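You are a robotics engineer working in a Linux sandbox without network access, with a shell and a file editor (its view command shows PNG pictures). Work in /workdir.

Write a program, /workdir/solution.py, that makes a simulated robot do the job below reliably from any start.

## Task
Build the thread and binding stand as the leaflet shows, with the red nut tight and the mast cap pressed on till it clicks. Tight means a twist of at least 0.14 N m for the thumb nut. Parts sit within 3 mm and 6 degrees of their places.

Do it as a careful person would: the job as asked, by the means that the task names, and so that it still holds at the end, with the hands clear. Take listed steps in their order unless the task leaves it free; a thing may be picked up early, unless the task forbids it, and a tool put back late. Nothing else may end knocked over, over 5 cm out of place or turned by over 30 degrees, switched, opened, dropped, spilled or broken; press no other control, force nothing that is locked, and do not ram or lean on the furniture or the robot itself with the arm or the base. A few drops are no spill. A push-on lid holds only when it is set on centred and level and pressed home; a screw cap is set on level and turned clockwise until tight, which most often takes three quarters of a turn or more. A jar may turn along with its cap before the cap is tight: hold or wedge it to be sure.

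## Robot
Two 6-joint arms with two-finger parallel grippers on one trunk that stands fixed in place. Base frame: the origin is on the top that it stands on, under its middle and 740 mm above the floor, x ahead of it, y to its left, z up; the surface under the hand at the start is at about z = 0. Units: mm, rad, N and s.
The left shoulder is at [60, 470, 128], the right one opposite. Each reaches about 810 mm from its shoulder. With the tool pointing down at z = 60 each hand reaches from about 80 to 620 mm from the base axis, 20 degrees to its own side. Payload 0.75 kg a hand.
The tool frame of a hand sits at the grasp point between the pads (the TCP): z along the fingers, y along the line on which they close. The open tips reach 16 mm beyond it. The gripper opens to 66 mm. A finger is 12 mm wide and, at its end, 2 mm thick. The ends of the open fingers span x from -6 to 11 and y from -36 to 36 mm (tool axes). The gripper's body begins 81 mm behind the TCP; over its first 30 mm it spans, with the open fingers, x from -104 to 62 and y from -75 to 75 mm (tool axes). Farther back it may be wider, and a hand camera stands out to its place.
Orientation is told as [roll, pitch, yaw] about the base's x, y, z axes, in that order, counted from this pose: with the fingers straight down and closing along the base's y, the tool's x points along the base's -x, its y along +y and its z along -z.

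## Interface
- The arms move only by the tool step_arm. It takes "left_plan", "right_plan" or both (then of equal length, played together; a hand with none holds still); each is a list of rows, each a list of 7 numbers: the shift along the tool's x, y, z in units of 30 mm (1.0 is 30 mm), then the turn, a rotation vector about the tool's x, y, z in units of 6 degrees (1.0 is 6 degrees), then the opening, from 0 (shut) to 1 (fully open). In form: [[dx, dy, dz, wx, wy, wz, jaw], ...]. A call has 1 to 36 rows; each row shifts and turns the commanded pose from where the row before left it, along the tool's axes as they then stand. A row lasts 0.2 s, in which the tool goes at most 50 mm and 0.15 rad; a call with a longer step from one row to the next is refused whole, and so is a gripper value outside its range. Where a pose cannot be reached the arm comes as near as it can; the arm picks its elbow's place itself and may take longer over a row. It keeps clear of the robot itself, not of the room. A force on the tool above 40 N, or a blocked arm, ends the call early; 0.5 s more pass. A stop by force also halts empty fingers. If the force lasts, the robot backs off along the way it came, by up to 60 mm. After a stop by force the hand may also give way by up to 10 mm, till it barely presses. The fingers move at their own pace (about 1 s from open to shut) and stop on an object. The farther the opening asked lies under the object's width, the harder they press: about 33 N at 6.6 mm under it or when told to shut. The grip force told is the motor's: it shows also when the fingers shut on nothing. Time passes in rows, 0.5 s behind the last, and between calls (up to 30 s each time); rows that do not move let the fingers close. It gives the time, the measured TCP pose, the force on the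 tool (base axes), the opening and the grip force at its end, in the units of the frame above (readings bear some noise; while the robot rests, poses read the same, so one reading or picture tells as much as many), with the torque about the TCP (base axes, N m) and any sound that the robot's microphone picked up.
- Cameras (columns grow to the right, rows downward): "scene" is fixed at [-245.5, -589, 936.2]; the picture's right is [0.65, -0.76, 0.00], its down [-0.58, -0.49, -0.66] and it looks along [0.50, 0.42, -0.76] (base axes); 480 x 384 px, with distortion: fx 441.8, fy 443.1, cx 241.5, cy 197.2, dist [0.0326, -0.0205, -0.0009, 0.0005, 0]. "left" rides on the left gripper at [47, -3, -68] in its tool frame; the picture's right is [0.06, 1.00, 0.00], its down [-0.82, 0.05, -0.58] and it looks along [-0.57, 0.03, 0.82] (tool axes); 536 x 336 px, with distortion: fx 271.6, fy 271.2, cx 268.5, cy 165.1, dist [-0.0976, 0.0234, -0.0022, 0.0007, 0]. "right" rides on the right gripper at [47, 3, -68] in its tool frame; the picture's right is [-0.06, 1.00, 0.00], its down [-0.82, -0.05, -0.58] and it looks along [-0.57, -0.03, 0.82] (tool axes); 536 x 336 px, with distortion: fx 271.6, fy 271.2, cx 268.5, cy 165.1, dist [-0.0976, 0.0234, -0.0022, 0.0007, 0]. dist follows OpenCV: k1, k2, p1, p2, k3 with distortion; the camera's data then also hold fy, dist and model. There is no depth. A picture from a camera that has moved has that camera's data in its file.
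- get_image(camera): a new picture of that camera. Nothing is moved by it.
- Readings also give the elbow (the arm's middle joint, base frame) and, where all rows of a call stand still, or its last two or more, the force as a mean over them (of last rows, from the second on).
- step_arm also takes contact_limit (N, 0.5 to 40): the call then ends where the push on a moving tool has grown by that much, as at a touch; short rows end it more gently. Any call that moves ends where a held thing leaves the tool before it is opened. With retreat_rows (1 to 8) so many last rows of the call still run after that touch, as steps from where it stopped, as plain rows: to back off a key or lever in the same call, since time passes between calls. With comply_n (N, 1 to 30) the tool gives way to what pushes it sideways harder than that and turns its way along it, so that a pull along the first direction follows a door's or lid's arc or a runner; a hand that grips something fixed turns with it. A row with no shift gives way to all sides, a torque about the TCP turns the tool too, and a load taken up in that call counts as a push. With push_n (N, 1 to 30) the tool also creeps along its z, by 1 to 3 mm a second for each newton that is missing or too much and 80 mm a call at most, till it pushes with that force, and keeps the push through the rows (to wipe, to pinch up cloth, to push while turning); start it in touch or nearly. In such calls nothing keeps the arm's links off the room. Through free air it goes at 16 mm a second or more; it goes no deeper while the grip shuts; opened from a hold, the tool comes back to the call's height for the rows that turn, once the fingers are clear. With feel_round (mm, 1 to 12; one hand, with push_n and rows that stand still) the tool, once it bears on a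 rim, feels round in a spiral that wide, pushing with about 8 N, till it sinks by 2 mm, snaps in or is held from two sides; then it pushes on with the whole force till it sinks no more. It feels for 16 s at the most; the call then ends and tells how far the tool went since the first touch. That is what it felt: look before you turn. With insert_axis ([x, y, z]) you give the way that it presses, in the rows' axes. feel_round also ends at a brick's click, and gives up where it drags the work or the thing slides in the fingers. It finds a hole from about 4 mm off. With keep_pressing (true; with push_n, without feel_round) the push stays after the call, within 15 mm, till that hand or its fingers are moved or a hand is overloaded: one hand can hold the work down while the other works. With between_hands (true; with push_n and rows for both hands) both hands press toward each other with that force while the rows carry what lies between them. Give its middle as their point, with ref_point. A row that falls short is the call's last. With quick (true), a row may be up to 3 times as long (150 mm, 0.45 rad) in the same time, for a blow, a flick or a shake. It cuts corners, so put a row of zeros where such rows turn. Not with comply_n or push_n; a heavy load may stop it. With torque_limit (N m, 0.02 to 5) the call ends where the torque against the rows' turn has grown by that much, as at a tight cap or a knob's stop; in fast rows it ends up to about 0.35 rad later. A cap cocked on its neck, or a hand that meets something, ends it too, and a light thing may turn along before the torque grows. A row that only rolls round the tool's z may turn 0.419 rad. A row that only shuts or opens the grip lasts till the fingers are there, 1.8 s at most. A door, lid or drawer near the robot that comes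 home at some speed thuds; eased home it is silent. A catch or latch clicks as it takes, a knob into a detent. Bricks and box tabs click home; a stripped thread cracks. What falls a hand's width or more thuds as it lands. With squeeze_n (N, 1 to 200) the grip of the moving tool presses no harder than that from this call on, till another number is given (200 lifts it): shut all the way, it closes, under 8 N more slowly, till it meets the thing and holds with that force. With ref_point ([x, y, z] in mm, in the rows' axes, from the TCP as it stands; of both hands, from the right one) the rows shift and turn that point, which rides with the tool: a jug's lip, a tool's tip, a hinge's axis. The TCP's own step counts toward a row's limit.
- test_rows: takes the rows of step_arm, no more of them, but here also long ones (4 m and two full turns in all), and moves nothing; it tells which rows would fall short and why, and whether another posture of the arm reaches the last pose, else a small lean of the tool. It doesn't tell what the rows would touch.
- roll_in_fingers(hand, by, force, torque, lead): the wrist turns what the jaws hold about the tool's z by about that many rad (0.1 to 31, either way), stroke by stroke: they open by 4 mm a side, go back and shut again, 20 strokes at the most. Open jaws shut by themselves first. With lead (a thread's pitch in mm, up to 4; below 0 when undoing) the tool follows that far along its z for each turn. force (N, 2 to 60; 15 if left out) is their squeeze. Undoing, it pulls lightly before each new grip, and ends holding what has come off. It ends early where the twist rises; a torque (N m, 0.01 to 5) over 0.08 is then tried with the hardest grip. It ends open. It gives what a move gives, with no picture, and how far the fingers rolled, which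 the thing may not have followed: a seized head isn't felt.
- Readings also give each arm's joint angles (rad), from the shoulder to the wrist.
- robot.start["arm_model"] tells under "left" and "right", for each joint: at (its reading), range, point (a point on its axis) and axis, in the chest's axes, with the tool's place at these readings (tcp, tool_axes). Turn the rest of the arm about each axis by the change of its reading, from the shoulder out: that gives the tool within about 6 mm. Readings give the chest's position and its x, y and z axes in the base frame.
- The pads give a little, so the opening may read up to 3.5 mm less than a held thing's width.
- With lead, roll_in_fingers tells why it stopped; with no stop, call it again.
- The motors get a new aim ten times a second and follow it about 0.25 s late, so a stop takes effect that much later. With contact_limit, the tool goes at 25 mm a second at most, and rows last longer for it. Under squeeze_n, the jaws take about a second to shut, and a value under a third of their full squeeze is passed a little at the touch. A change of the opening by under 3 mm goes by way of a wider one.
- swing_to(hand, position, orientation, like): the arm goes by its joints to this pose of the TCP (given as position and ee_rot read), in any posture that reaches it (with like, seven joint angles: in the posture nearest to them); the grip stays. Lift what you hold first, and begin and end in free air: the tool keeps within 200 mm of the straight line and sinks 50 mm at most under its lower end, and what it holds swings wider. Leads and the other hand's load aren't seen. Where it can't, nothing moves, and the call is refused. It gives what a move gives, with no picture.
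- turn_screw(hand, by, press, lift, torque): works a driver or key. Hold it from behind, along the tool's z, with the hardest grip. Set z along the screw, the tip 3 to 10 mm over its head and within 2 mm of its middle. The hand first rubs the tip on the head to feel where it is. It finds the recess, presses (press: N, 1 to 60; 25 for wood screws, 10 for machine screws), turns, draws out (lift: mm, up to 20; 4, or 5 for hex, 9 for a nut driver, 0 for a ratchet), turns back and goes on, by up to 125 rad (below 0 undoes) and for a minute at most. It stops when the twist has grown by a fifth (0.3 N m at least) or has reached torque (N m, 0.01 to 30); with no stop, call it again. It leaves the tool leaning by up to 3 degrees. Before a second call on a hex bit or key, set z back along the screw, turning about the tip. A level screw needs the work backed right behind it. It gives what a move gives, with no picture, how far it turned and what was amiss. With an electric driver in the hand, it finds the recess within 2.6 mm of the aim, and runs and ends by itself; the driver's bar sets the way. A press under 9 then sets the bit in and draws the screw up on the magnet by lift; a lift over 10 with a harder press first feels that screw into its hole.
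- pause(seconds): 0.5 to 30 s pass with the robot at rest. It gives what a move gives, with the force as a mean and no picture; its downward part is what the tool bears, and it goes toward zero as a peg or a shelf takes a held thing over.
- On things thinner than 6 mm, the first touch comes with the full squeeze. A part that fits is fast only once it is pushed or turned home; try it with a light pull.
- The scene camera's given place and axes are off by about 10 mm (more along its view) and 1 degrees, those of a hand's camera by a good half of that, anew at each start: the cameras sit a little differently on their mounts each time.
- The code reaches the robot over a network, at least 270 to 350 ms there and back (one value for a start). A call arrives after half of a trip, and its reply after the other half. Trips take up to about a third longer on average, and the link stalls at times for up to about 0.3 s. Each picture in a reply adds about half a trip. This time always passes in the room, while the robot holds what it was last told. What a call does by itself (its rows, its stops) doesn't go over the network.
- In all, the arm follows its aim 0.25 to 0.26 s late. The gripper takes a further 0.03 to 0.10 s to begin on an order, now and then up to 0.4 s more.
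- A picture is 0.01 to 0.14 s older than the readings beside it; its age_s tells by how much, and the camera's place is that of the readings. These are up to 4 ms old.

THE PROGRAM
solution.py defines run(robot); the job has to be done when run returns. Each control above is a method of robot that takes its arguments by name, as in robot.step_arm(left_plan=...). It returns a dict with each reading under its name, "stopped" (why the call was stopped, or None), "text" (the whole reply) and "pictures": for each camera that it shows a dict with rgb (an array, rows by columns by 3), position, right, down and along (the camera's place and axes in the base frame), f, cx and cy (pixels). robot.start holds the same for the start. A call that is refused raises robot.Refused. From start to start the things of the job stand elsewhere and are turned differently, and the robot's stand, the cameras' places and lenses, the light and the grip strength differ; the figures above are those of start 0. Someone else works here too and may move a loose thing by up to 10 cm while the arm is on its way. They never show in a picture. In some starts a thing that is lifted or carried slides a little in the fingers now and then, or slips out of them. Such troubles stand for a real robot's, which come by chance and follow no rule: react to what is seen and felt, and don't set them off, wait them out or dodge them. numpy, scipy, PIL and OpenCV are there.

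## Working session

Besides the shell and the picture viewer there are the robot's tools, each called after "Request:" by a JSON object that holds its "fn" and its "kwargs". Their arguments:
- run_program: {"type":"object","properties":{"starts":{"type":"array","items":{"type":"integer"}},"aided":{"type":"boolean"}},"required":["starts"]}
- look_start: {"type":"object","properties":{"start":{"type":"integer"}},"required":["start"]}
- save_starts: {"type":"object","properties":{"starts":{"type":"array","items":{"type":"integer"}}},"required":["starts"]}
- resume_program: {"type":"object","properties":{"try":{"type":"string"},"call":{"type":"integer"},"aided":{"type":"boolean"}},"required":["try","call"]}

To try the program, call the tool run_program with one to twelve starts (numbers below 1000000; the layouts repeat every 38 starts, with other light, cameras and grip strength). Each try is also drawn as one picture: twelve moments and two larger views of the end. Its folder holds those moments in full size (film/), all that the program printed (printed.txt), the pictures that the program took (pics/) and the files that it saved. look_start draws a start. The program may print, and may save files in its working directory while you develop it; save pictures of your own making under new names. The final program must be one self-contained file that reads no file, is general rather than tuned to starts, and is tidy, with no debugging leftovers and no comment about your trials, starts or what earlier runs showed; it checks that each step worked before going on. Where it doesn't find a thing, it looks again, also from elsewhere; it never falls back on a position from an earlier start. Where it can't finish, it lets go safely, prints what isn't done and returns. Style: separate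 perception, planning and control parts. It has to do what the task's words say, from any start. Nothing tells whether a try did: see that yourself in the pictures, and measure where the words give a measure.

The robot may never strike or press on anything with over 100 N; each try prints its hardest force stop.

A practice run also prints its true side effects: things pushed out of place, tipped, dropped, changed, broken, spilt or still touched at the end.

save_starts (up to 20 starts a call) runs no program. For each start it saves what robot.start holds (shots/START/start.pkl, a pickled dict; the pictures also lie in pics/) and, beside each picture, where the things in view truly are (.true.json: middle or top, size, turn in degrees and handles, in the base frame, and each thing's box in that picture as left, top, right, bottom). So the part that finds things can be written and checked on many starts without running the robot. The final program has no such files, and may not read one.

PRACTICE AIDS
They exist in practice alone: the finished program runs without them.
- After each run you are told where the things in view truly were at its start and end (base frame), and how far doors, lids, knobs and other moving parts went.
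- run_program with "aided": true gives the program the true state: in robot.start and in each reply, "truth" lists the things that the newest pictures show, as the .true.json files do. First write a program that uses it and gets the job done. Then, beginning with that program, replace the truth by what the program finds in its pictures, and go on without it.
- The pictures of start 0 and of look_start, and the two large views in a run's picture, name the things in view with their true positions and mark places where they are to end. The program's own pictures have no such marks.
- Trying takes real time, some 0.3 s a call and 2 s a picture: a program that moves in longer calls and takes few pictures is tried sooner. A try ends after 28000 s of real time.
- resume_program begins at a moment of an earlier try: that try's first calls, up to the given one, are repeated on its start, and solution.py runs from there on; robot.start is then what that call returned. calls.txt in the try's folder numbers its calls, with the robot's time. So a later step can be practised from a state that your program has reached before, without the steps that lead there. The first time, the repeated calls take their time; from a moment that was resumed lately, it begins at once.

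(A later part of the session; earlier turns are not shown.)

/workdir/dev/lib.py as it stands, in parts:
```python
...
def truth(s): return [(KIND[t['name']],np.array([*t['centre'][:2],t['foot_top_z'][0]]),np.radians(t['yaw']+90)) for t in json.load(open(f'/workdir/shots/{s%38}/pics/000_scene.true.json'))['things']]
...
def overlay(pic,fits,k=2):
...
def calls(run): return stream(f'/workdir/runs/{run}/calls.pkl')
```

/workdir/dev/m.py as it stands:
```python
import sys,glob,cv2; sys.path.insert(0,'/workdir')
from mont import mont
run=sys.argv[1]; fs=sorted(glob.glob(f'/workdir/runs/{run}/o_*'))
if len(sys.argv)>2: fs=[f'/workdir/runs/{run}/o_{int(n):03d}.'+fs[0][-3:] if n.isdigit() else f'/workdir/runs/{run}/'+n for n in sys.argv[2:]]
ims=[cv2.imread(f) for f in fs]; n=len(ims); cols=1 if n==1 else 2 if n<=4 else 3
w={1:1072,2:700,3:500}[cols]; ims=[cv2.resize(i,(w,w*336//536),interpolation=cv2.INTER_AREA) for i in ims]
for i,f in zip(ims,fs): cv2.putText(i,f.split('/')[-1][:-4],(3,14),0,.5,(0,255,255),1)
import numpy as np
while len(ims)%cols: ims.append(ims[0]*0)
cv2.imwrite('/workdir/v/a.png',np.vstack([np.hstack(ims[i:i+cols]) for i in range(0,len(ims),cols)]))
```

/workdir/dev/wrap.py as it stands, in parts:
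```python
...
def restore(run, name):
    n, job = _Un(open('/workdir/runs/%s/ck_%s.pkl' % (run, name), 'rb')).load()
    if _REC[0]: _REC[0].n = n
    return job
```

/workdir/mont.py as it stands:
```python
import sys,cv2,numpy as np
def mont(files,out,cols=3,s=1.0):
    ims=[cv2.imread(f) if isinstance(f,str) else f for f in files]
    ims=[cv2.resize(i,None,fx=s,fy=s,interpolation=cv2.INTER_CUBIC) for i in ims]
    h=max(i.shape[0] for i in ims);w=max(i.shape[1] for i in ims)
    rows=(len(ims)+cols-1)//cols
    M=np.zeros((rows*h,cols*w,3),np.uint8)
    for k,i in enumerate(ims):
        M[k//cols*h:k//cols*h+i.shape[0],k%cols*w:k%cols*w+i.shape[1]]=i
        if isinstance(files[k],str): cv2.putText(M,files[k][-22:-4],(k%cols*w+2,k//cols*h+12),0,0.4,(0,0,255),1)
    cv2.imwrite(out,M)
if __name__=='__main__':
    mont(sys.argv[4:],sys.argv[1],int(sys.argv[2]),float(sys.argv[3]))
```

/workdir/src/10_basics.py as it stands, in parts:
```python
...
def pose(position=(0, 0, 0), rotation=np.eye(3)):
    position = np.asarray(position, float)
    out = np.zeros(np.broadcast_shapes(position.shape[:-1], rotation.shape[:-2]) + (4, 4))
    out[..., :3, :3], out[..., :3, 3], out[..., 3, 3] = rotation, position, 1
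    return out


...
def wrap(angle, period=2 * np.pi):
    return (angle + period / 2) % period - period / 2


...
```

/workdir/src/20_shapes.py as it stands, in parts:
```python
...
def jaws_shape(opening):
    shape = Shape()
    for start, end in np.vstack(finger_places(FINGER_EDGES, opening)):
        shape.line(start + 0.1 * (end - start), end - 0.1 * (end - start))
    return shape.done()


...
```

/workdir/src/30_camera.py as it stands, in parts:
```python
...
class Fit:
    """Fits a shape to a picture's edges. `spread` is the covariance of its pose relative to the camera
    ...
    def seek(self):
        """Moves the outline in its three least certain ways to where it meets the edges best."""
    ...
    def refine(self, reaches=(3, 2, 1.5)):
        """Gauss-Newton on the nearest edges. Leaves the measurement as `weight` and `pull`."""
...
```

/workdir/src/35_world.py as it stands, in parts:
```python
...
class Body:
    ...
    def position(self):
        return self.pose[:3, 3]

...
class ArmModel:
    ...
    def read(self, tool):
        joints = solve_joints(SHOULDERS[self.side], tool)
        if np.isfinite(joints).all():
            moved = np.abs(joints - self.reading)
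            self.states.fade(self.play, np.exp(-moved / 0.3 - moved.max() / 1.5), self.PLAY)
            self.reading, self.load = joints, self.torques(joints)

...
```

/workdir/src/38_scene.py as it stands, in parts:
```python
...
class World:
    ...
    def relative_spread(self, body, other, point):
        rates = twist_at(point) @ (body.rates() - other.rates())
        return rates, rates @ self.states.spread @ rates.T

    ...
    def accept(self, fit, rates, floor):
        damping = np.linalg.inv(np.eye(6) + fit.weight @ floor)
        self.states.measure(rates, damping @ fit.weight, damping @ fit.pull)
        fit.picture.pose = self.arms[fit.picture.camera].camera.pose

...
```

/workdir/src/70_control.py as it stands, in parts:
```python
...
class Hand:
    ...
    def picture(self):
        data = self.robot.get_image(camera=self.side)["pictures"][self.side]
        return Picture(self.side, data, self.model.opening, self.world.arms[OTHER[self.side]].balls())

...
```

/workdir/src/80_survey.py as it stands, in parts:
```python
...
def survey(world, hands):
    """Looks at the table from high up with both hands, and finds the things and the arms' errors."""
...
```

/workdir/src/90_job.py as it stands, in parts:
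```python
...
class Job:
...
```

```bash
cd /workdir && sed -n 5,62p runs/017_start1/trace.txt | grep -v '   move'; python dev/m.py 017_start1 42 54 59 61 99 102 105 107 91
```

```text
39 CHECKPOINT 0 cpu 43.57
39 ===== 0 pin
39 carry left -1.583 [472.33 106.41   5.99] 55.5 0.0 False
42    look left 3 failed ['rack'] []
44    look left 2 failed ['rack'] []
54    look left 3 failed ['rack'] [] pin [ 1.94 -0.16 50.64] [0.53 0.14]
56    look left 2 failed ['mast', 'rack'] [] pin [ 1.97 -0.15 50.54] [0.84 0.15]
59    look right 8 failed ['mast', 'pin'] [] pin [ 1.04 -0.02 49.27] [ 0.11 -0.05]
59 lined [-0.1   0.36 12.51] [ 0.53 -0.98]
61    look right 2 failed ['base', 'plate', 'foam', 'nut', 'mast', 'rack'] [] pin [-0.18  0.   46.84] [-1.16  0.05]
61 lined [ 0.25 -0.07 13.63] [ 1.55 -1.9 ]
68    look right 2 failed ['base', 'plate', 'foam', 'mast', 'rack'] [] pin [ 2.96 -0.39 49.1 ] [-5.38  0.89]
68 miss pin 32.8 [ 0.56 -1.49  1.39] [2.2, -3.6, 16.1]
72    look right 2 failed ['base', 'plate', 'foam', 'mast', 'rack'] [] pin [ 5.73 -0.52 49.14] [-9.28  1.03]
72 miss pin 32.8 [-1.35  0.9   1.16] [1.5, -2.1, 12.2]
78    look right 2 failed ['base', 'plate', 'foam', 'mast', 'rack'] [] pin [ 8.66 -0.52 48.52] [-12.99   0.9 ]
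78 miss pin 32.8 [-0.23  0.79  1.53] [2.5, -3.1, 12.0]
84    look right 2 failed ['base', 'plate', 'foam', 'nut', 'mast', 'rack'] [] pin [ 9.45 -0.16 48.39] [-14.65   0.31]
84 miss pin 32.8 [ 1.07 -0.38  1.63] [-0.6, 2.0, 9.0]
88    look right 2 failed ['base', 'plate', 'foam', 'nut', 'mast', 'rack'] [] pin [11.79 -0.19 47.99] [-17.99   0.32]
88 miss pin 32.8 [-0.24 -0.39  1.52] [0.1, -1.4, 10.2]
```

View /workdir/v/a.png

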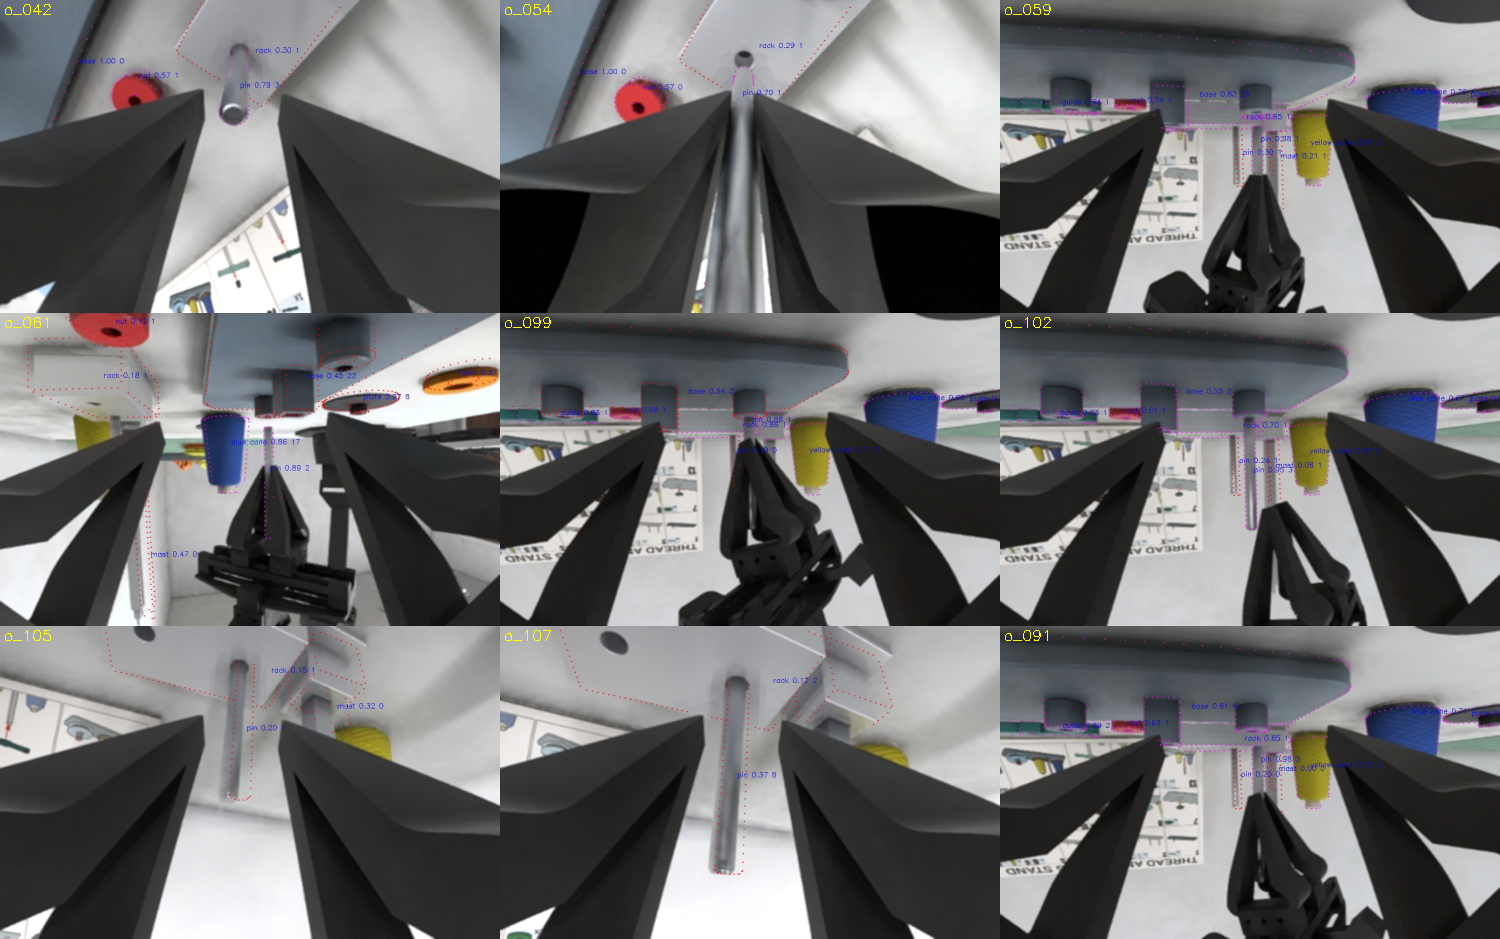

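```bash
cd /workdir && python dev/m.py 017_start1 42 59 61 107; cat > t.py <<'E'
exec(open('/workdir/dev/lib.py').read()); exec(open('/workdir/dev/wrap.py').read())
note=print
for run,s in (('017_start0',0),('017_start1',1)):
  for ck in '01':
    job=restore(run,ck); w=job.world; T=truth(s); print(run,ck)
    for t in w.things:
        c=[p for k,p,y in T if k==t.kind]
        if c and t.place!='stand' and ck=='0': print('  ',t.kind,t.position[:2],min((t.position-p for p in c),key=norm)[:2],round(t.evidence,1))
    sd=np.sqrt(np.diag(w.states.spread))
    for a in w.arms.values():
        print(a.side,'off',w.states.mean[a.offsets]*1e3,sd[a.offsets]*1e3,'flex',w.states.mean[a.flex]*1e3,sd[a.flex]*1e3,'foot',w.states.mean[a.foot],'cam',w.states.mean[a.camera.part]*[1,1,1,1e3,1e3,1e3], 'play',w.states.mean[a.play]*1e3)
E
python t.py
```

```text
017_start0 0
   foam [259.62 233.03] [2.62 0.03] 19.9
   holder [458.2  -19.12] [ 3.2  -1.12] 13.8
   disc [ 448.12 -415.67] [ 1.12 -1.67] 14.2
   disc [ 291.11 -340.61] [ 1.11 -1.61] 14.4
   collar [ 401.17 -287.74] [ 2.17 -1.74] 22.4
   holder [ 181.97 -156.18] [ 1.97 -0.18] 19.4
   plate [386.7  232.26] [2.7  0.26] 21.3
   blue cone [195.88 403.3 ] [2.88 1.3 ] 7.3
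   felt [ 397.33 -588.99] [ 1.33 -1.99] 9.6
   roll [ 284.33 -490.24] [ 1.33 -2.24] 9.2
   plate [ 99.22 271.73] [2.22 0.73] 7.0
   foam [ 143.17 -347.03] [ 1.17 -1.03] 8.7
   yellow cone [415.07 427.08] [3.07 1.08] 6.6
   mast [408.49 137.01] [ 3.49 -0.99] 4.9
   pin [407.88  88.96] [ 2.88 -1.04] 3.7
   pin [407.26  40.93] [ 2.26 -1.07] 3.7
left off [  4.32   5.68  -1.1  -16.24 -16.98 -29.  ] [3.91 2.58 5.62 1.24 4.4  2.28] flex [ 0.   -0.33  0.69  0.69 -5.92  0.  ] [0.1  0.34 1.5  4.91 3.1  4.  ] foot [-0.02  2.4   1.64] cam [  3.31  -0.21   2.31  -5.21  -0.89 -11.98] play [-0.  0.  0. -0. -0. -0.]
right off [ -0.27   2.73   2.09 -15.55 -37.1   25.33] [3.9  2.5  5.62 1.24 4.42 2.27] flex [ 0.   -0.25 -0.2  -1.35 -5.09  0.01] [0.1  0.34 1.5  4.9  3.08 4.  ] foot [-5.96  0.27 -0.01] cam [ 3.05  3.87 -4.75  5.6  -1.11  3.15] play [ 0.  0. -0.  0. -0.  0.]
017_start0 1
left off [  4.07   5.63  -6.27 -15.53 -10.23 -29.38] [3.86 1.88 5.02 1.16 2.62 2.17] flex [ 0.   -0.09 -0.12  0.17 -6.21 -0.  ] [0.1  0.18 1.39 4.9  3.04 4.  ] foot [ 0.29  1.92 -0.3 ] cam [  3.37  -0.1    2.41  -4.29  -1.53 -12.1 ] play [-0.32  0.08 -0.04 -0.15 -0.11  0.27]
right off [  0.6    2.31  -0.09 -16.72 -34.59  26.74] [3.8  1.82 4.38 0.82 1.04 2.  ] flex [ 0.   -0.38 -0.26 -3.31 -4.34  0.05] [0.1  0.21 1.31 3.13 2.94 4.  ] foot [-5.57  0.93 -0.59] cam [ 2.84  3.89 -4.27  7.34  0.27  3.48] play [ 0.03  0.02 -0.05  0.    0.    0.  ]
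017_start1 0
   blue cone [364.31 304.14] [ 1.31 -1.86] 14.8
   foam [166.82  96.27] [-2.18 -0.73] 28.3
   plate [198.34 206.71] [-0.66 -0.29] 11.6
   plate [359.75 429.79] [ 1.75 -1.21] 9.2
   disc [ 322.09 -287.55] [-5.91 -2.55] 17.8
   collar [ 391.5  -438.24] [-6.5  -3.24] 14.8
   holder [ 167.46 -224.47] [-5.54 -1.47] 14.7
   foam [162.97 -69.98] [-4.03 -0.98] 29.9
   yellow cone [534.24 289.28] [ 1.24 -4.72] 9.0
   disc [ 486.75 -288.88] [-7.25 -4.88] 15.2
   roll [ 360.22 -582.17] [-7.78 -3.17] 9.3
   felt [ 131.62 -364.25] [-5.38 -2.25] 7.8
   holder [  94.53 -251.84] [-5.47 -0.84] 11.6
   mast [463.42 202.28] [-11.58  -2.72] 0.6
   pin [467.91 154.57] [-7.09 -2.43] 2.4
   pin [472.33 106.41] [-2.67 -2.59] 5.1
left off [-13.25  12.1   -3.57  -0.43 -17.49 -53.03] [3.91 2.56 5.57 1.22 4.24 2.34] flex [ 0.   -0.15 -0.59 -1.06 -4.01 -0.01] [0.1  0.34 1.49 4.88 3.11 4.  ] foot [-3.09  2.52  1.8 ] cam [ 2.91  1.   14.81 -5.53  4.47 -1.67] play [ 0.  0.  0.  0. -0.  0.]
right off [ -1.74   6.07 -13.18  -4.95  20.18  57.2 ] [3.92 2.59 5.68 1.31 4.44 4.77] flex [ 0.   -0.01 -1.97  5.1   6.28 -0.01] [0.1  0.33 1.5  4.92 3.12 4.  ] foot [-5.83 -2.43  5.07] cam [  2.59  -0.19   1.91 -11.44  -1.17 -16.61] play [ 0. -0.  0. -0.  0.  0.]
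017_start1 1
left off [-12.94  12.91  -3.53  -0.25 -16.74 -53.55] [3.85 2.19 5.14 1.18 3.19 2.24] flex [ 0.   -0.29 -1.04 -1.13 -4.47 -0.  ] [0.1  0.21 1.4  4.88 3.07 4.  ] foot [-3.46  2.58  1.69] cam [ 2.89  1.04 14.84 -5.2   4.67 -1.54] play [ 0.23 -0.03  0.02  0.98  0.25  0.05]
right off [-3.61  1.32 -0.57 -2.38  0.89 54.52] [3.79 1.94 4.81 0.83 1.37 4.56] flex [ 0.    0.54  0.86  9.78  5.5  -0.03] [0.1  0.2  1.36 3.14 3.05 4.  ] foot [-6.09 -2.71  8.82] cam [  2.93   0.34  -0.05 -12.43  -4.48 -17.  ] play [ 0.    0.    0.02  0.    0.03 -0.  ]
```

View /workdir/v/a.png

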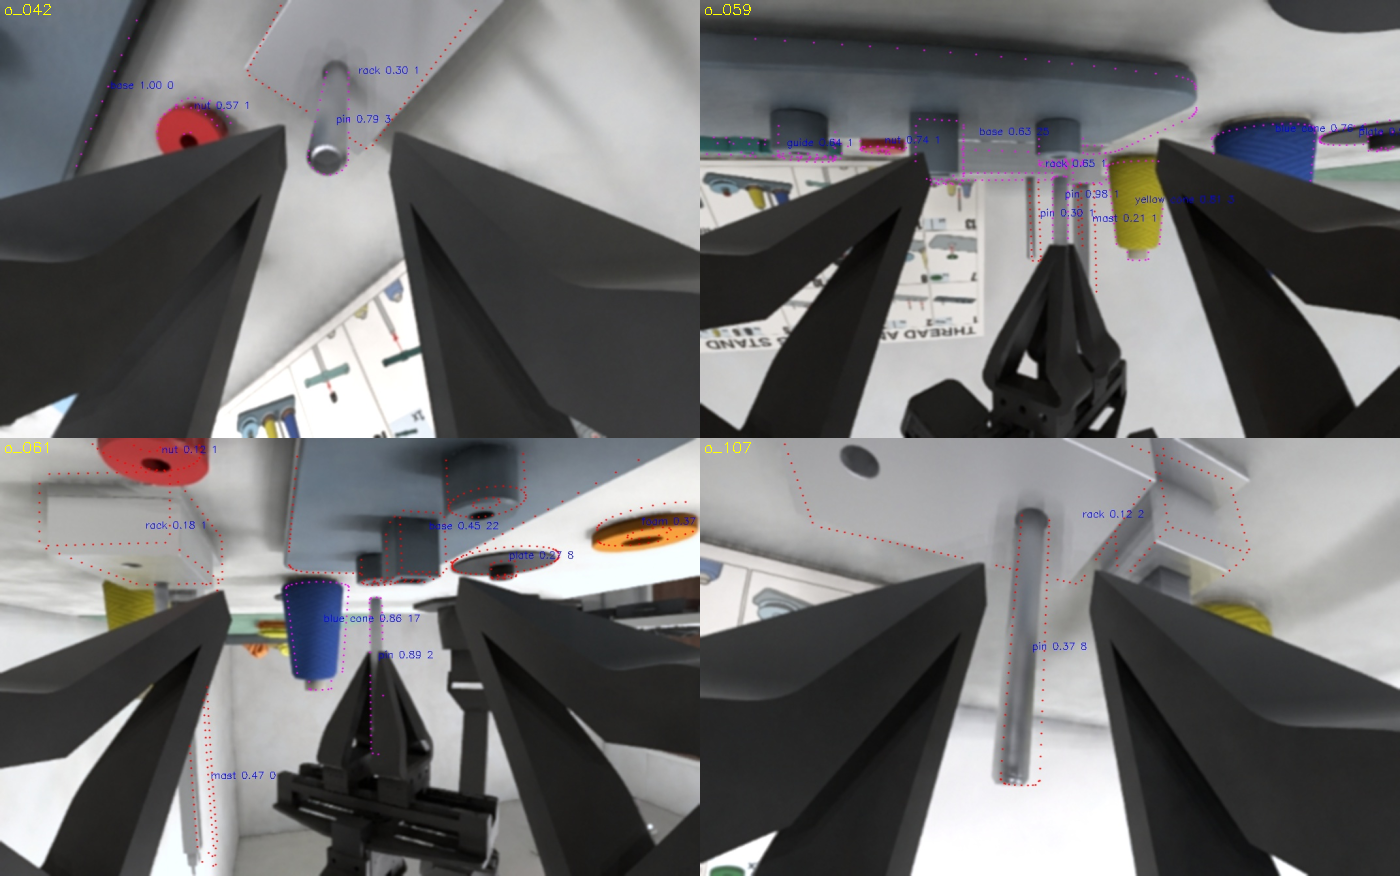

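```bash
cd /workdir && cat t2.py; cat dev/par.sh; ls runs; ls -la runs/017_start1/*.pkl; for d in runs/*; do ls $d/*.pkl 2>/dev/null | head -1; done | xargs ls -la | awk '{print $5,$9}'
```

```text
exec(open('/workdir/dev/lib.py').read())
def survey(run):
    log=load(run); W=World(log[0]); P=pics_of(log)
    for p in sorted(P,key=lambda p:p.opening)[:4]+P[2:6]:
        W.aim(p); W.calibrate_fingers(p)
    for p in P: W.absorb(p)
    for p in P: W.aim(p)
    t=time.time(); a=W.find_leaflet(P); L=W.one('leaflet'); t1=time.time()-t
    W.things=[t for t in W.things if t.evidence>1.2 or t is L]
    for p in P: p.fits=[]; W.absorb(p)
    t=time.time(); b=W.find_rack(P); t2=time.time()-t
    W.things=[t for t in W.things if t.evidence>2.2 or t.kind not in COLOURS]
    for p in P: p.fits=[]; W.absorb(p)
    print('   votes',round(a,2),round(b,2),'times',round(t1,1),round(t2,1),'leaf',L.position-W.one('base').position,round(yaw_of(L.pose),3),round(L.evidence,1))
    return W,P
if __name__=='__main__':
  for run in sys.argv[1:] or [r[5:] for r in sorted(glob.glob('runs/008_*'))]:
    s=int(run.split('start')[1]); t=time.time(); W,P=survey(run); T=truth(s); E=[];msg=''
    for k in list(COLOURS)+['pin','mast','rack']:
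        A=W.all(k); n=COUNTS.get(k,1)
        if len(A)!=n or A[-1].evidence<1.5: msg+=f' {k}:'+str([(a.position[:2].round().tolist(),round(float(a.evidence),1)) for a in A])
    for k,p,y in T:
        if W.all(k): E.append(min([a.position-p for a in W.all(k)],key=norm))
    E=np.array(E); m=np.median(E,0)
    print(run,round(time.time()-t),W.one('base').position[:2],round(np.degrees(yaw_of(W.one('base').pose)),1),'bias',m[:2],'max',norm(E-m).max().round(1),msg)

#!/bin/bash
# par.sh script args... : runs the script on each argument, two at a time
s=$1; shift; printf '%s\n' "$@" | OMP_NUM_THREADS=1 OPENBLAS_NUM_THREADS=1 xargs -P2 -n1 python $s
002_start1
004_start0
005_start0
006_start0
007_start1
007_start15
007_start27
007_start29
008_start10
008_start13
008_start14
008_start2
008_start20
008_start24
008_start3
008_start30
008_start34
008_start37
008_start6
008_start9
009_start0
009_start1
010_start0
010_start1
011_start0
012_start0
013_start0
014_start0
015_start0
016_start0
017_start0
017_start1
-rw-r--r-- 1 agent agent 22364473 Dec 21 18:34 runs/017_start1/calls.pkl
-rw-r--r-- 1 agent agent   329444 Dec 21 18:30 runs/017_start1/ck_0.pkl
-rw-r--r-- 1 agent agent   329468 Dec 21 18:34 runs/017_start1/ck_1.pkl
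-rw-r--r-- 1 agent agent    48108 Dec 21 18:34 runs/017_start1/moves.pkl
6062812 runs/004_start0/log.pkl
38566229 runs/005_start0/log.pkl
90544 runs/006_start0/log.pkl
17960428 runs/007_start1/log.pkl
17960362 runs/007_start15/log.pkl
17960579 runs/007_start27/log.pkl
17960431 runs/007_start29/log.pkl
16287760 runs/008_start10/log.pkl
16287740 runs/008_start13/log.pkl
16287736 runs/008_start14/log.pkl
16287761 runs/008_start2/log.pkl
16287740 runs/008_start20/log.pkl
16287725 runs/008_start24/log.pkl
16287750 runs/008_start3/log.pkl
16287740 runs/008_start30/log.pkl
16287770 runs/008_start34/log.pkl
16287773 runs/008_start37/log.pkl
16287747 runs/008_start6/log.pkl
16287750 runs/008_start9/log.pkl
2026102 runs/009_start0/log.pkl
2026329 runs/009_start1/log.pkl
13592610 runs/010_start0/calls.pkl
13592724 runs/010_start1/calls.pkl
3546 runs/011_start0/calls.pkl
5994807 runs/012_start0/calls.pkl
15824899 runs/013_start0/calls.pkl
354508 runs/014_start0/calls.pkl
11218146 runs/015_start0/calls.pkl
39377994 runs/016_start0/calls.pkl
28411242 runs/017_start0/calls.pkl
22364473 runs/017_start1/calls.pkl
```

```bash
cd /workdir && cat >> dev/lib.py <<'E'
class Replay:
    """Gives back a run's recorded replies in order."""
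    class Refused(Exception): pass
    def __init__(s,run):
        s.it=calls(run); s.start=next(s.it)[3]; s.n=0
    def __getattr__(s,name):
        def call(**kw):
            n,nm,k,r=next(s.it); s.n=n; assert nm==name,(n,nm,name); return r
        return call
E
cat > t.py <<'E'
exec(open('/workdir/dev/lib.py').read())
run=sys.argv[1]
R=Replay(run); job=Job(R); w=job.world
_cf=World.calibrate_fingers
def cf(self,p):
    g=_cf(self,p); print('fingers',p.camera,p.opening,g); return g
World.calibrate_fingers=cf
_ab=World.absorb
P=[]
def ab(self,p):
    p.fits=[]; r=_ab(self,p); a=self.arms[p.camera]; m=self.states.mean
    if p not in P: P.append(p)
    print(P.index(p),p.camera[0],len(r),[(k,round(f.support,2),round(f.surprise)) for f,ok,k in p.fits if (not ok and k[:3]!='new') or (ok and f.surprise>12)],(m[a.offsets]*1e3).round(),(m[a.camera.part]*[1,1,1,1e3,1e3,1e3]).round(),(m[a.flex][1:5]*1e3).round(1)); return r
World.absorb=ab
survey(w,list(job.hands.values()))
E
python t.py 017_start1 2>&1 | cut -c1-260
```

```text
fingers left 15.9 True
fingers right 16.8 True
fingers left 40.0 False
fingers right 40.4 False
fingers left 66.1 True
fingers right 66.1 False
fingers left 66.1 True
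fingers right 66.1 False
0 l 7 [] [ -2.  -0.   0.   6. -14. -15.] [ 3.  1. 15. -5.  6. -1.] [-0.   0.1  0.  -5. ]
1 r 7 [('guide', 0.87, 13)] [ 0. -6. -4. -1. 21. 74.] [  0.  -0.   6. -11.   8. -18.] [-1.  -1.1 -0.  -5. ]
2 l 4 [] [ -6.   1.  -1.  -3. -15. -41.] [ 3.  1. 15. -6.  6. -1.] [ 0.8 -0.2 -0.6 -4.7]
3 r 5 [] [-11.  -8.  -5.  -6.  14.  53.] [  0.   0.   5.  -7.  11. -18.] [ 0.1 -1.4  1.1 -4.2]
4 l 8 [] [ -4.   2.  -1.  -1. -13. -44.] [ 3.  1. 15. -6.  6. -1.] [ 0.6 -0.3 -0.7 -4.7]
5 r 8 [('foam', 0.28, 4), ('holder', 0.33, 0)] [-9. -8. -6. -6. 20. 54.] [  1.   0.   5.  -8.   7. -18.] [ 0.  -1.5  1.6 -3.9]
6 l 7 [] [ -5.   2.  -2.   0. -13. -46.] [ 3.  1. 15. -6.  6. -1.] [ 0.9 -0.6 -0.6 -4.4]
7 r 8 [] [-6. -9. -7. -6. 22. 57.] [  1.   0.   5.  -8.   6. -18.] [ 0.2 -1.8  1.8 -2.7]
8 l 4 [] [ -9.   6.  -3.  -1. -13. -51.] [ 3.  1. 15. -6.  6. -1.] [ 0.6 -0.9 -0.5 -4.7]
9 r 8 [] [-3. -2. -9. -8. 18. 58.] [  1.   0.   5.  -8.   5. -18.] [ 0.3 -2.   1.8 -2.9]
10 l 6 [] [-10.   7.  -3.  -1. -13. -51.] [ 3.  1. 15. -6.  5. -1.] [ 0.5 -1.  -0.5 -4.6]
11 r 10 [] [-1.  2. -9. -7. 17. 59.] [  1.   0.   5.  -8.   4. -18.] [-0.1 -2.2  2.  -1.9]
12 l 4 [] [-11.   8.  -3.  -1. -14. -52.] [ 3.  1. 15. -6.  5. -1.] [ 0.5 -1.  -0.4 -4.4]
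13 r 8 [] [ 3.  1. -9. -6. 18. 64.] [  1.   0.   4.  -8.   3. -18.] [-0.2 -2.2  2.2 -1.2]
14 l 1 [] [-12.   9.  -4.  -1. -15. -53.] [ 3.  1. 15. -6.  5. -1.] [ 0.4 -1.  -0.4 -4.3]
15 r 5 [] [ 4.  0. -9. -5. 19. 65.] [  1.   0.   4.  -8.   3. -18.] [-0.1 -2.2  2.4 -1.2]
16 l 1 [] [-13.   9.  -4.  -1. -15. -53.] [ 3.  1. 15. -6.  5. -1.] [ 0.4 -1.  -0.4 -4.2]
17 r 5 [] [  2.   1. -11.  -5.  21.  62.] [  1.   0.   4.  -9.   2. -18.] [ 0.3 -2.7  2.4 -0.6]
18 l 3 [] [-12.  10.  -2.  -1. -18. -52.] [ 3.  1. 15. -6.  5. -1.] [ 0.1 -0.6 -0.5 -4.3]
19 r 4 [('cap', 0.18, 0)] [  1.   1. -11.  -5.  22.  62.] [  1.   0.   4.  -9.   1. -18.] [ 0.4 -2.8  2.4 -0.4]
20 l 6 [] [-12.  10.  -2.  -1. -18. -52.] [ 3.  1. 15. -6.  5. -1.] [ 0.1 -0.5 -0.5 -4.4]
21 r 7 [] [  1.   0. -12.  -5.  23.  62.] [  1.   0.   4. -10.   1. -18.] [ 0.4 -2.4  2.4  1.3]
0 l 7 [] [-12.  10.  -2.  -1. -18. -52.] [ 3.  1. 15. -6.  5. -1.] [ 0.1 -0.6 -0.5 -4.4]
1 r 7 [] [  1.   0. -12.  -5.  22.  62.] [  1.   0.   4. -10.   1. -18.] [ 0.4 -2.4  2.4  1.4]
2 l 4 [] [-12.   9.  -2.  -1. -18. -52.] [ 3.  1. 15. -6.  5. -1.] [ 0.1 -0.5 -0.7 -4.2]
3 r 6 [] [  0.  -0. -11.  -6.  21.  60.] [  2.   0.   3.  -9.   2. -17.] [ 0.4 -2.1  3.7  1.9]
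4 l 8 [] [-12.  10.  -2.  -1. -17. -52.] [ 3.  1. 15. -6.  5. -1.] [ 0.1 -0.6 -0.7 -4.2]
5 r 9 [] [  0.   1. -11.  -6.  20.  60.] [  2.  -0.   3. -10.   1. -17.] [ 0.3 -2.1  3.9  2. ]
6 l 8 [] [-12.  10.  -3.  -1. -16. -52.] [ 3.  1. 15. -6.  5. -2.] [ 0.2 -0.8 -0.7 -3.8]
7 r 9 [] [  0.   1. -11.  -6.  21.  60.] [  2.  -0.   3. -10.   1. -17.] [ 0.3 -2.2  4.   2.6]
8 l 4 [] [-12.  11.  -3.  -1. -16. -53.] [ 3.  1. 15. -6.  5. -2.] [ 0.1 -1.  -0.7 -4.1]
9 r 7 [('holder', 0.54, 0)] [  0.   3. -11.  -6.  20.  60.] [  2.  -0.   3. -10.   1. -17.] [ 0.2 -2.2  4.   2.5]
10 l 6 [] [-12.  11.  -4.  -1. -15. -53.] [ 3.  1. 15. -6.  5. -2.] [ 0.  -1.  -0.8 -4.1]
11 r 10 [] [  0.   4. -12.  -6.  20.  59.] [  2.  -0.   3. -10.   1. -17.] [ 0.1 -2.3  4.   2.7]
12 l 4 [] [-12.  11.  -4.  -1. -16. -53.] [ 3.  1. 15. -6.  5. -2.] [ 0.1 -0.9 -0.7 -4.1]
13 r 9 [] [  0.   4. -12.  -6.  20.  60.] [  2.  -0.   3. -10.   0. -17.] [ 0.  -2.3  4.   3.3]
14 l 1 [] [-12.  11.  -4.  -1. -16. -53.] [ 3.  1. 15. -6.  5. -2.] [ 0.1 -1.  -0.7 -4. ]
15 r 5 [] [  1.   4. -12.  -5.  20.  60.] [  2.  -0.   3. -10.   0. -17.] [ 0.1 -2.3  4.1  3.3]
16 l 1 [] [-12.  11.  -4.  -1. -16. -53.] [ 3.  1. 15. -6.  5. -2.] [ 0.1 -1.  -0.7 -3.9]
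17 r 5 [] [  0.   5. -12.  -5.  21.  59.] [  2.  -0.   3. -10.  -0. -17.] [ 0.1 -2.4  4.1  3.4]
18 l 3 [] [-12.  11.  -3.  -1. -17. -53.] [ 3.  1. 15. -6.  5. -2.] [-0.  -0.7 -0.8 -4. ]
19 r 4 [] [ -0.   4. -13.  -5.  21.  59.] [  2.  -0.   3. -11.  -0. -17.] [ 0.1 -2.4  4.1  3.5]
20 l 6 [] [-12.  11.  -3.  -1. -18. -53.] [ 3.  1. 15. -6.  5. -2.] [-0.  -0.6 -0.8 -4.1]
21 r 7 [] [ -0.   4. -13.  -5.  21.  59.] [  2.  -0.   3. -11.  -0. -17.] [ 0.1 -2.2  4.   4.5]
0 l 9 [('mast', 0.5, 1), ('rack', 0.49, 1)] [-14.  11.  -3.  -1. -17. -53.] [ 3.  1. 15. -6.  5. -2.] [-0.1 -0.7 -0.8 -4.1]
1 r 8 [] [ -1.   4. -13.  -5.  21.  59.] [  2.  -0.   3. -11.  -0. -17.] [ 0.1 -2.1  4.1  4.5]
2 l 6 [('mast', 0.51, 5), ('rack', 0.43, 0)] [-13.  11.  -3.  -1. -18. -53.] [ 3.  1. 15. -6.  5. -2.] [-0.1 -0.6 -1.  -4. ]
3 r 6 [] [ -1.   4. -12.  -6.  20.  58.] [  2.  -0.   2. -11.  -0. -17.] [ 0.2 -1.9  5.   4.8]
4 l 11 [('rack', 0.41, 0)] [-12.  12.  -3.  -0. -17. -53.] [ 3.  1. 15. -6.  5. -2.] [-0.1 -0.6 -1.  -4. ]
5 r 9 [] [ -0.   5. -12.  -6.  19.  58.] [  2.  -0.   2. -11.  -0. -17.] [ 0.1 -1.9  5.   4.8]
6 l 9 [('rack', 0.44, 2)] [-12.  12.  -4.  -0. -16. -53.] [ 3.  1. 15. -6.  5. -2.] [-0.  -0.8 -1.1 -3.7]
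7 r 9 [] [ -0.   5. -12.  -5.  20.  58.] [  2.  -0.   2. -11.  -0. -17.] [ 0.1 -2.   5.1  5.2]
8 l 4 [] [-12.  12.  -4.  -0. -16. -53.] [ 3.  1. 15. -6.  5. -2.] [-0.1 -0.9 -1.1 -4. ]
9 r 7 [('holder', 0.52, 0)] [ -0.   5. -12.  -5.  20.  58.] [  2.  -0.   2. -11.  -1. -17.] [ 0.  -2.   5.1  5.1]
10 l 7 [('rack', 0.5, 0)] [-12.  12.  -4.  -0. -16. -53.] [ 3.  1. 15. -6.  5. -2.] [-0.1 -1.  -1.1 -4. ]
11 r 10 [] [ -0.   6. -13.  -5.  20.  57.] [  2.  -0.   2. -11.  -1. -17.] [-0.  -2.1  5.1  5.2]
12 l 4 [('mast', 0.4, 0), ('rack', 0.47, 0), ('pin', 0.06, 1)] [-12.  12.  -4.  -0. -16. -53.] [ 3.  1. 15. -6.  5. -2.] [-0.1 -0.9 -1.  -3.9]
13 r 9 [] [ -0.   6. -13.  -5.  20.  58.] [  3.  -0.   2. -11.  -1. -17.] [-0.1 -2.1  5.1  5.6]
14 l 1 [] [-12.  12.  -4.  -0. -16. -53.] [ 3.  1. 15. -6.  4. -2.] [-0.1 -0.9 -1.  -3.9]
15 r 5 [] [ -0.   6. -13.  -5.  20.  58.] [  3.  -0.   2. -11.  -1. -17.] [-0.  -2.1  5.2  5.6]
16 l 2 [('rack', 0.4, 0)] [-13.  12.  -4.  -0. -16. -53.] [ 3.  1. 15. -6.  4. -2.] [-0.1 -0.8 -1.  -3.9]
17 r 5 [] [ -2.   6. -13.  -5.  20.  57.] [  3.  -0.   2. -11.  -1. -17.] [-0.  -2.1  5.2  5.7]
18 l 4 [('mast', 0.46, 5), ('rack', 0.43, 0), ('pin', 0.39, 0)] [-13.  12.  -4.  -0. -17. -53.] [ 3.  1. 15. -6.  4. -2.] [-0.1 -0.7 -1.1 -4. ]
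19 r 4 [] [ -2.   6. -13.  -5.  20.  57.] [  3.  -0.   2. -11.  -1. -17.] [-0.  -2.1  5.2  5.7]
20 l 7 [('rack', 0.44, 0)] [-13.  12.  -4.  -0. -17. -53.] [ 3.  1. 15. -6.  4. -2.] [-0.1 -0.6 -1.1 -4. ]
21 r 8 [] [ -2.   6. -13.  -5.  20.  57.] [  3.  -0.   2. -11.  -1. -17.] [-0.  -2.   5.1  6.3]
```

```bash
cd /workdir && cat > t.py <<'E'
exec(open('/workdir/dev/lib.py').read())
run=sys.argv[1]
R=Replay(run); job=Job(R); w=job.world
ims=[]
def cf(self, picture):
        arm = self.arms[picture.camera]
        picture.pose, picture.blocked[:] = arm.camera.pose, 0
        rates, spread = self.relative_spread(arm, arm.camera, arm.pose[:3, 3])
        floor = np.diag(np.square([0.3, 0.3, 0.4, 0.003, 0.003, 0.003]))
        fit = Fit(picture, jaws_shape(picture.opening), arm.pose, spread + floor)
        fit.seek()
        good = fit.refine((5, 3, 2, 1.5)) and fit.support > 0.85 and fit.surprise < 30
        ims.append(overlay(picture,[(fit,good,'%.2f %.0f'%(fit.support,fit.surprise))],2)); print(picture.camera,fit.support,fit.surprise,fit.change)
        if good:
            self.accept(fit, rates, floor)
        if len(ims)==6: cv2.imwrite('v/a.png',np.vstack([np.hstack([cv2.resize(i[150:],None,fx=.75,fy=.75,interpolation=cv2.INTER_AREA) for i in ims[k:k+2]]) for k in (0,2,4)])); sys.exit()
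        return good
World.calibrate_fingers=cf
survey(w,list(job.hands.values()))
E
python t.py 017_start1
```

```text
left 0.9345794392523364 8.25947858205598 [-2.89 -5.13 14.76 -0.01  0.   -0.  ]
right 0.9193548387096774 14.241870997956047 [-2.32  0.28  5.59  0.    0.01 -0.02]
left 0.8411214953271028 1.8143076841451469 [-0.12 -0.05 -0.76 -0.    0.    0.  ]
right 0.907103825136612 48.327323995675776 [-0.07  0.79 -4.57 -0.01  0.   -0.01]
left 0.9653465346534653 3.0850354273024454 [-0.13 -0.25 -0.96  0.    0.    0.  ]
right 0.671957671957672 7.367276233012126 [-0.48  0.64  0.33 -0.    0.    0.01]
```

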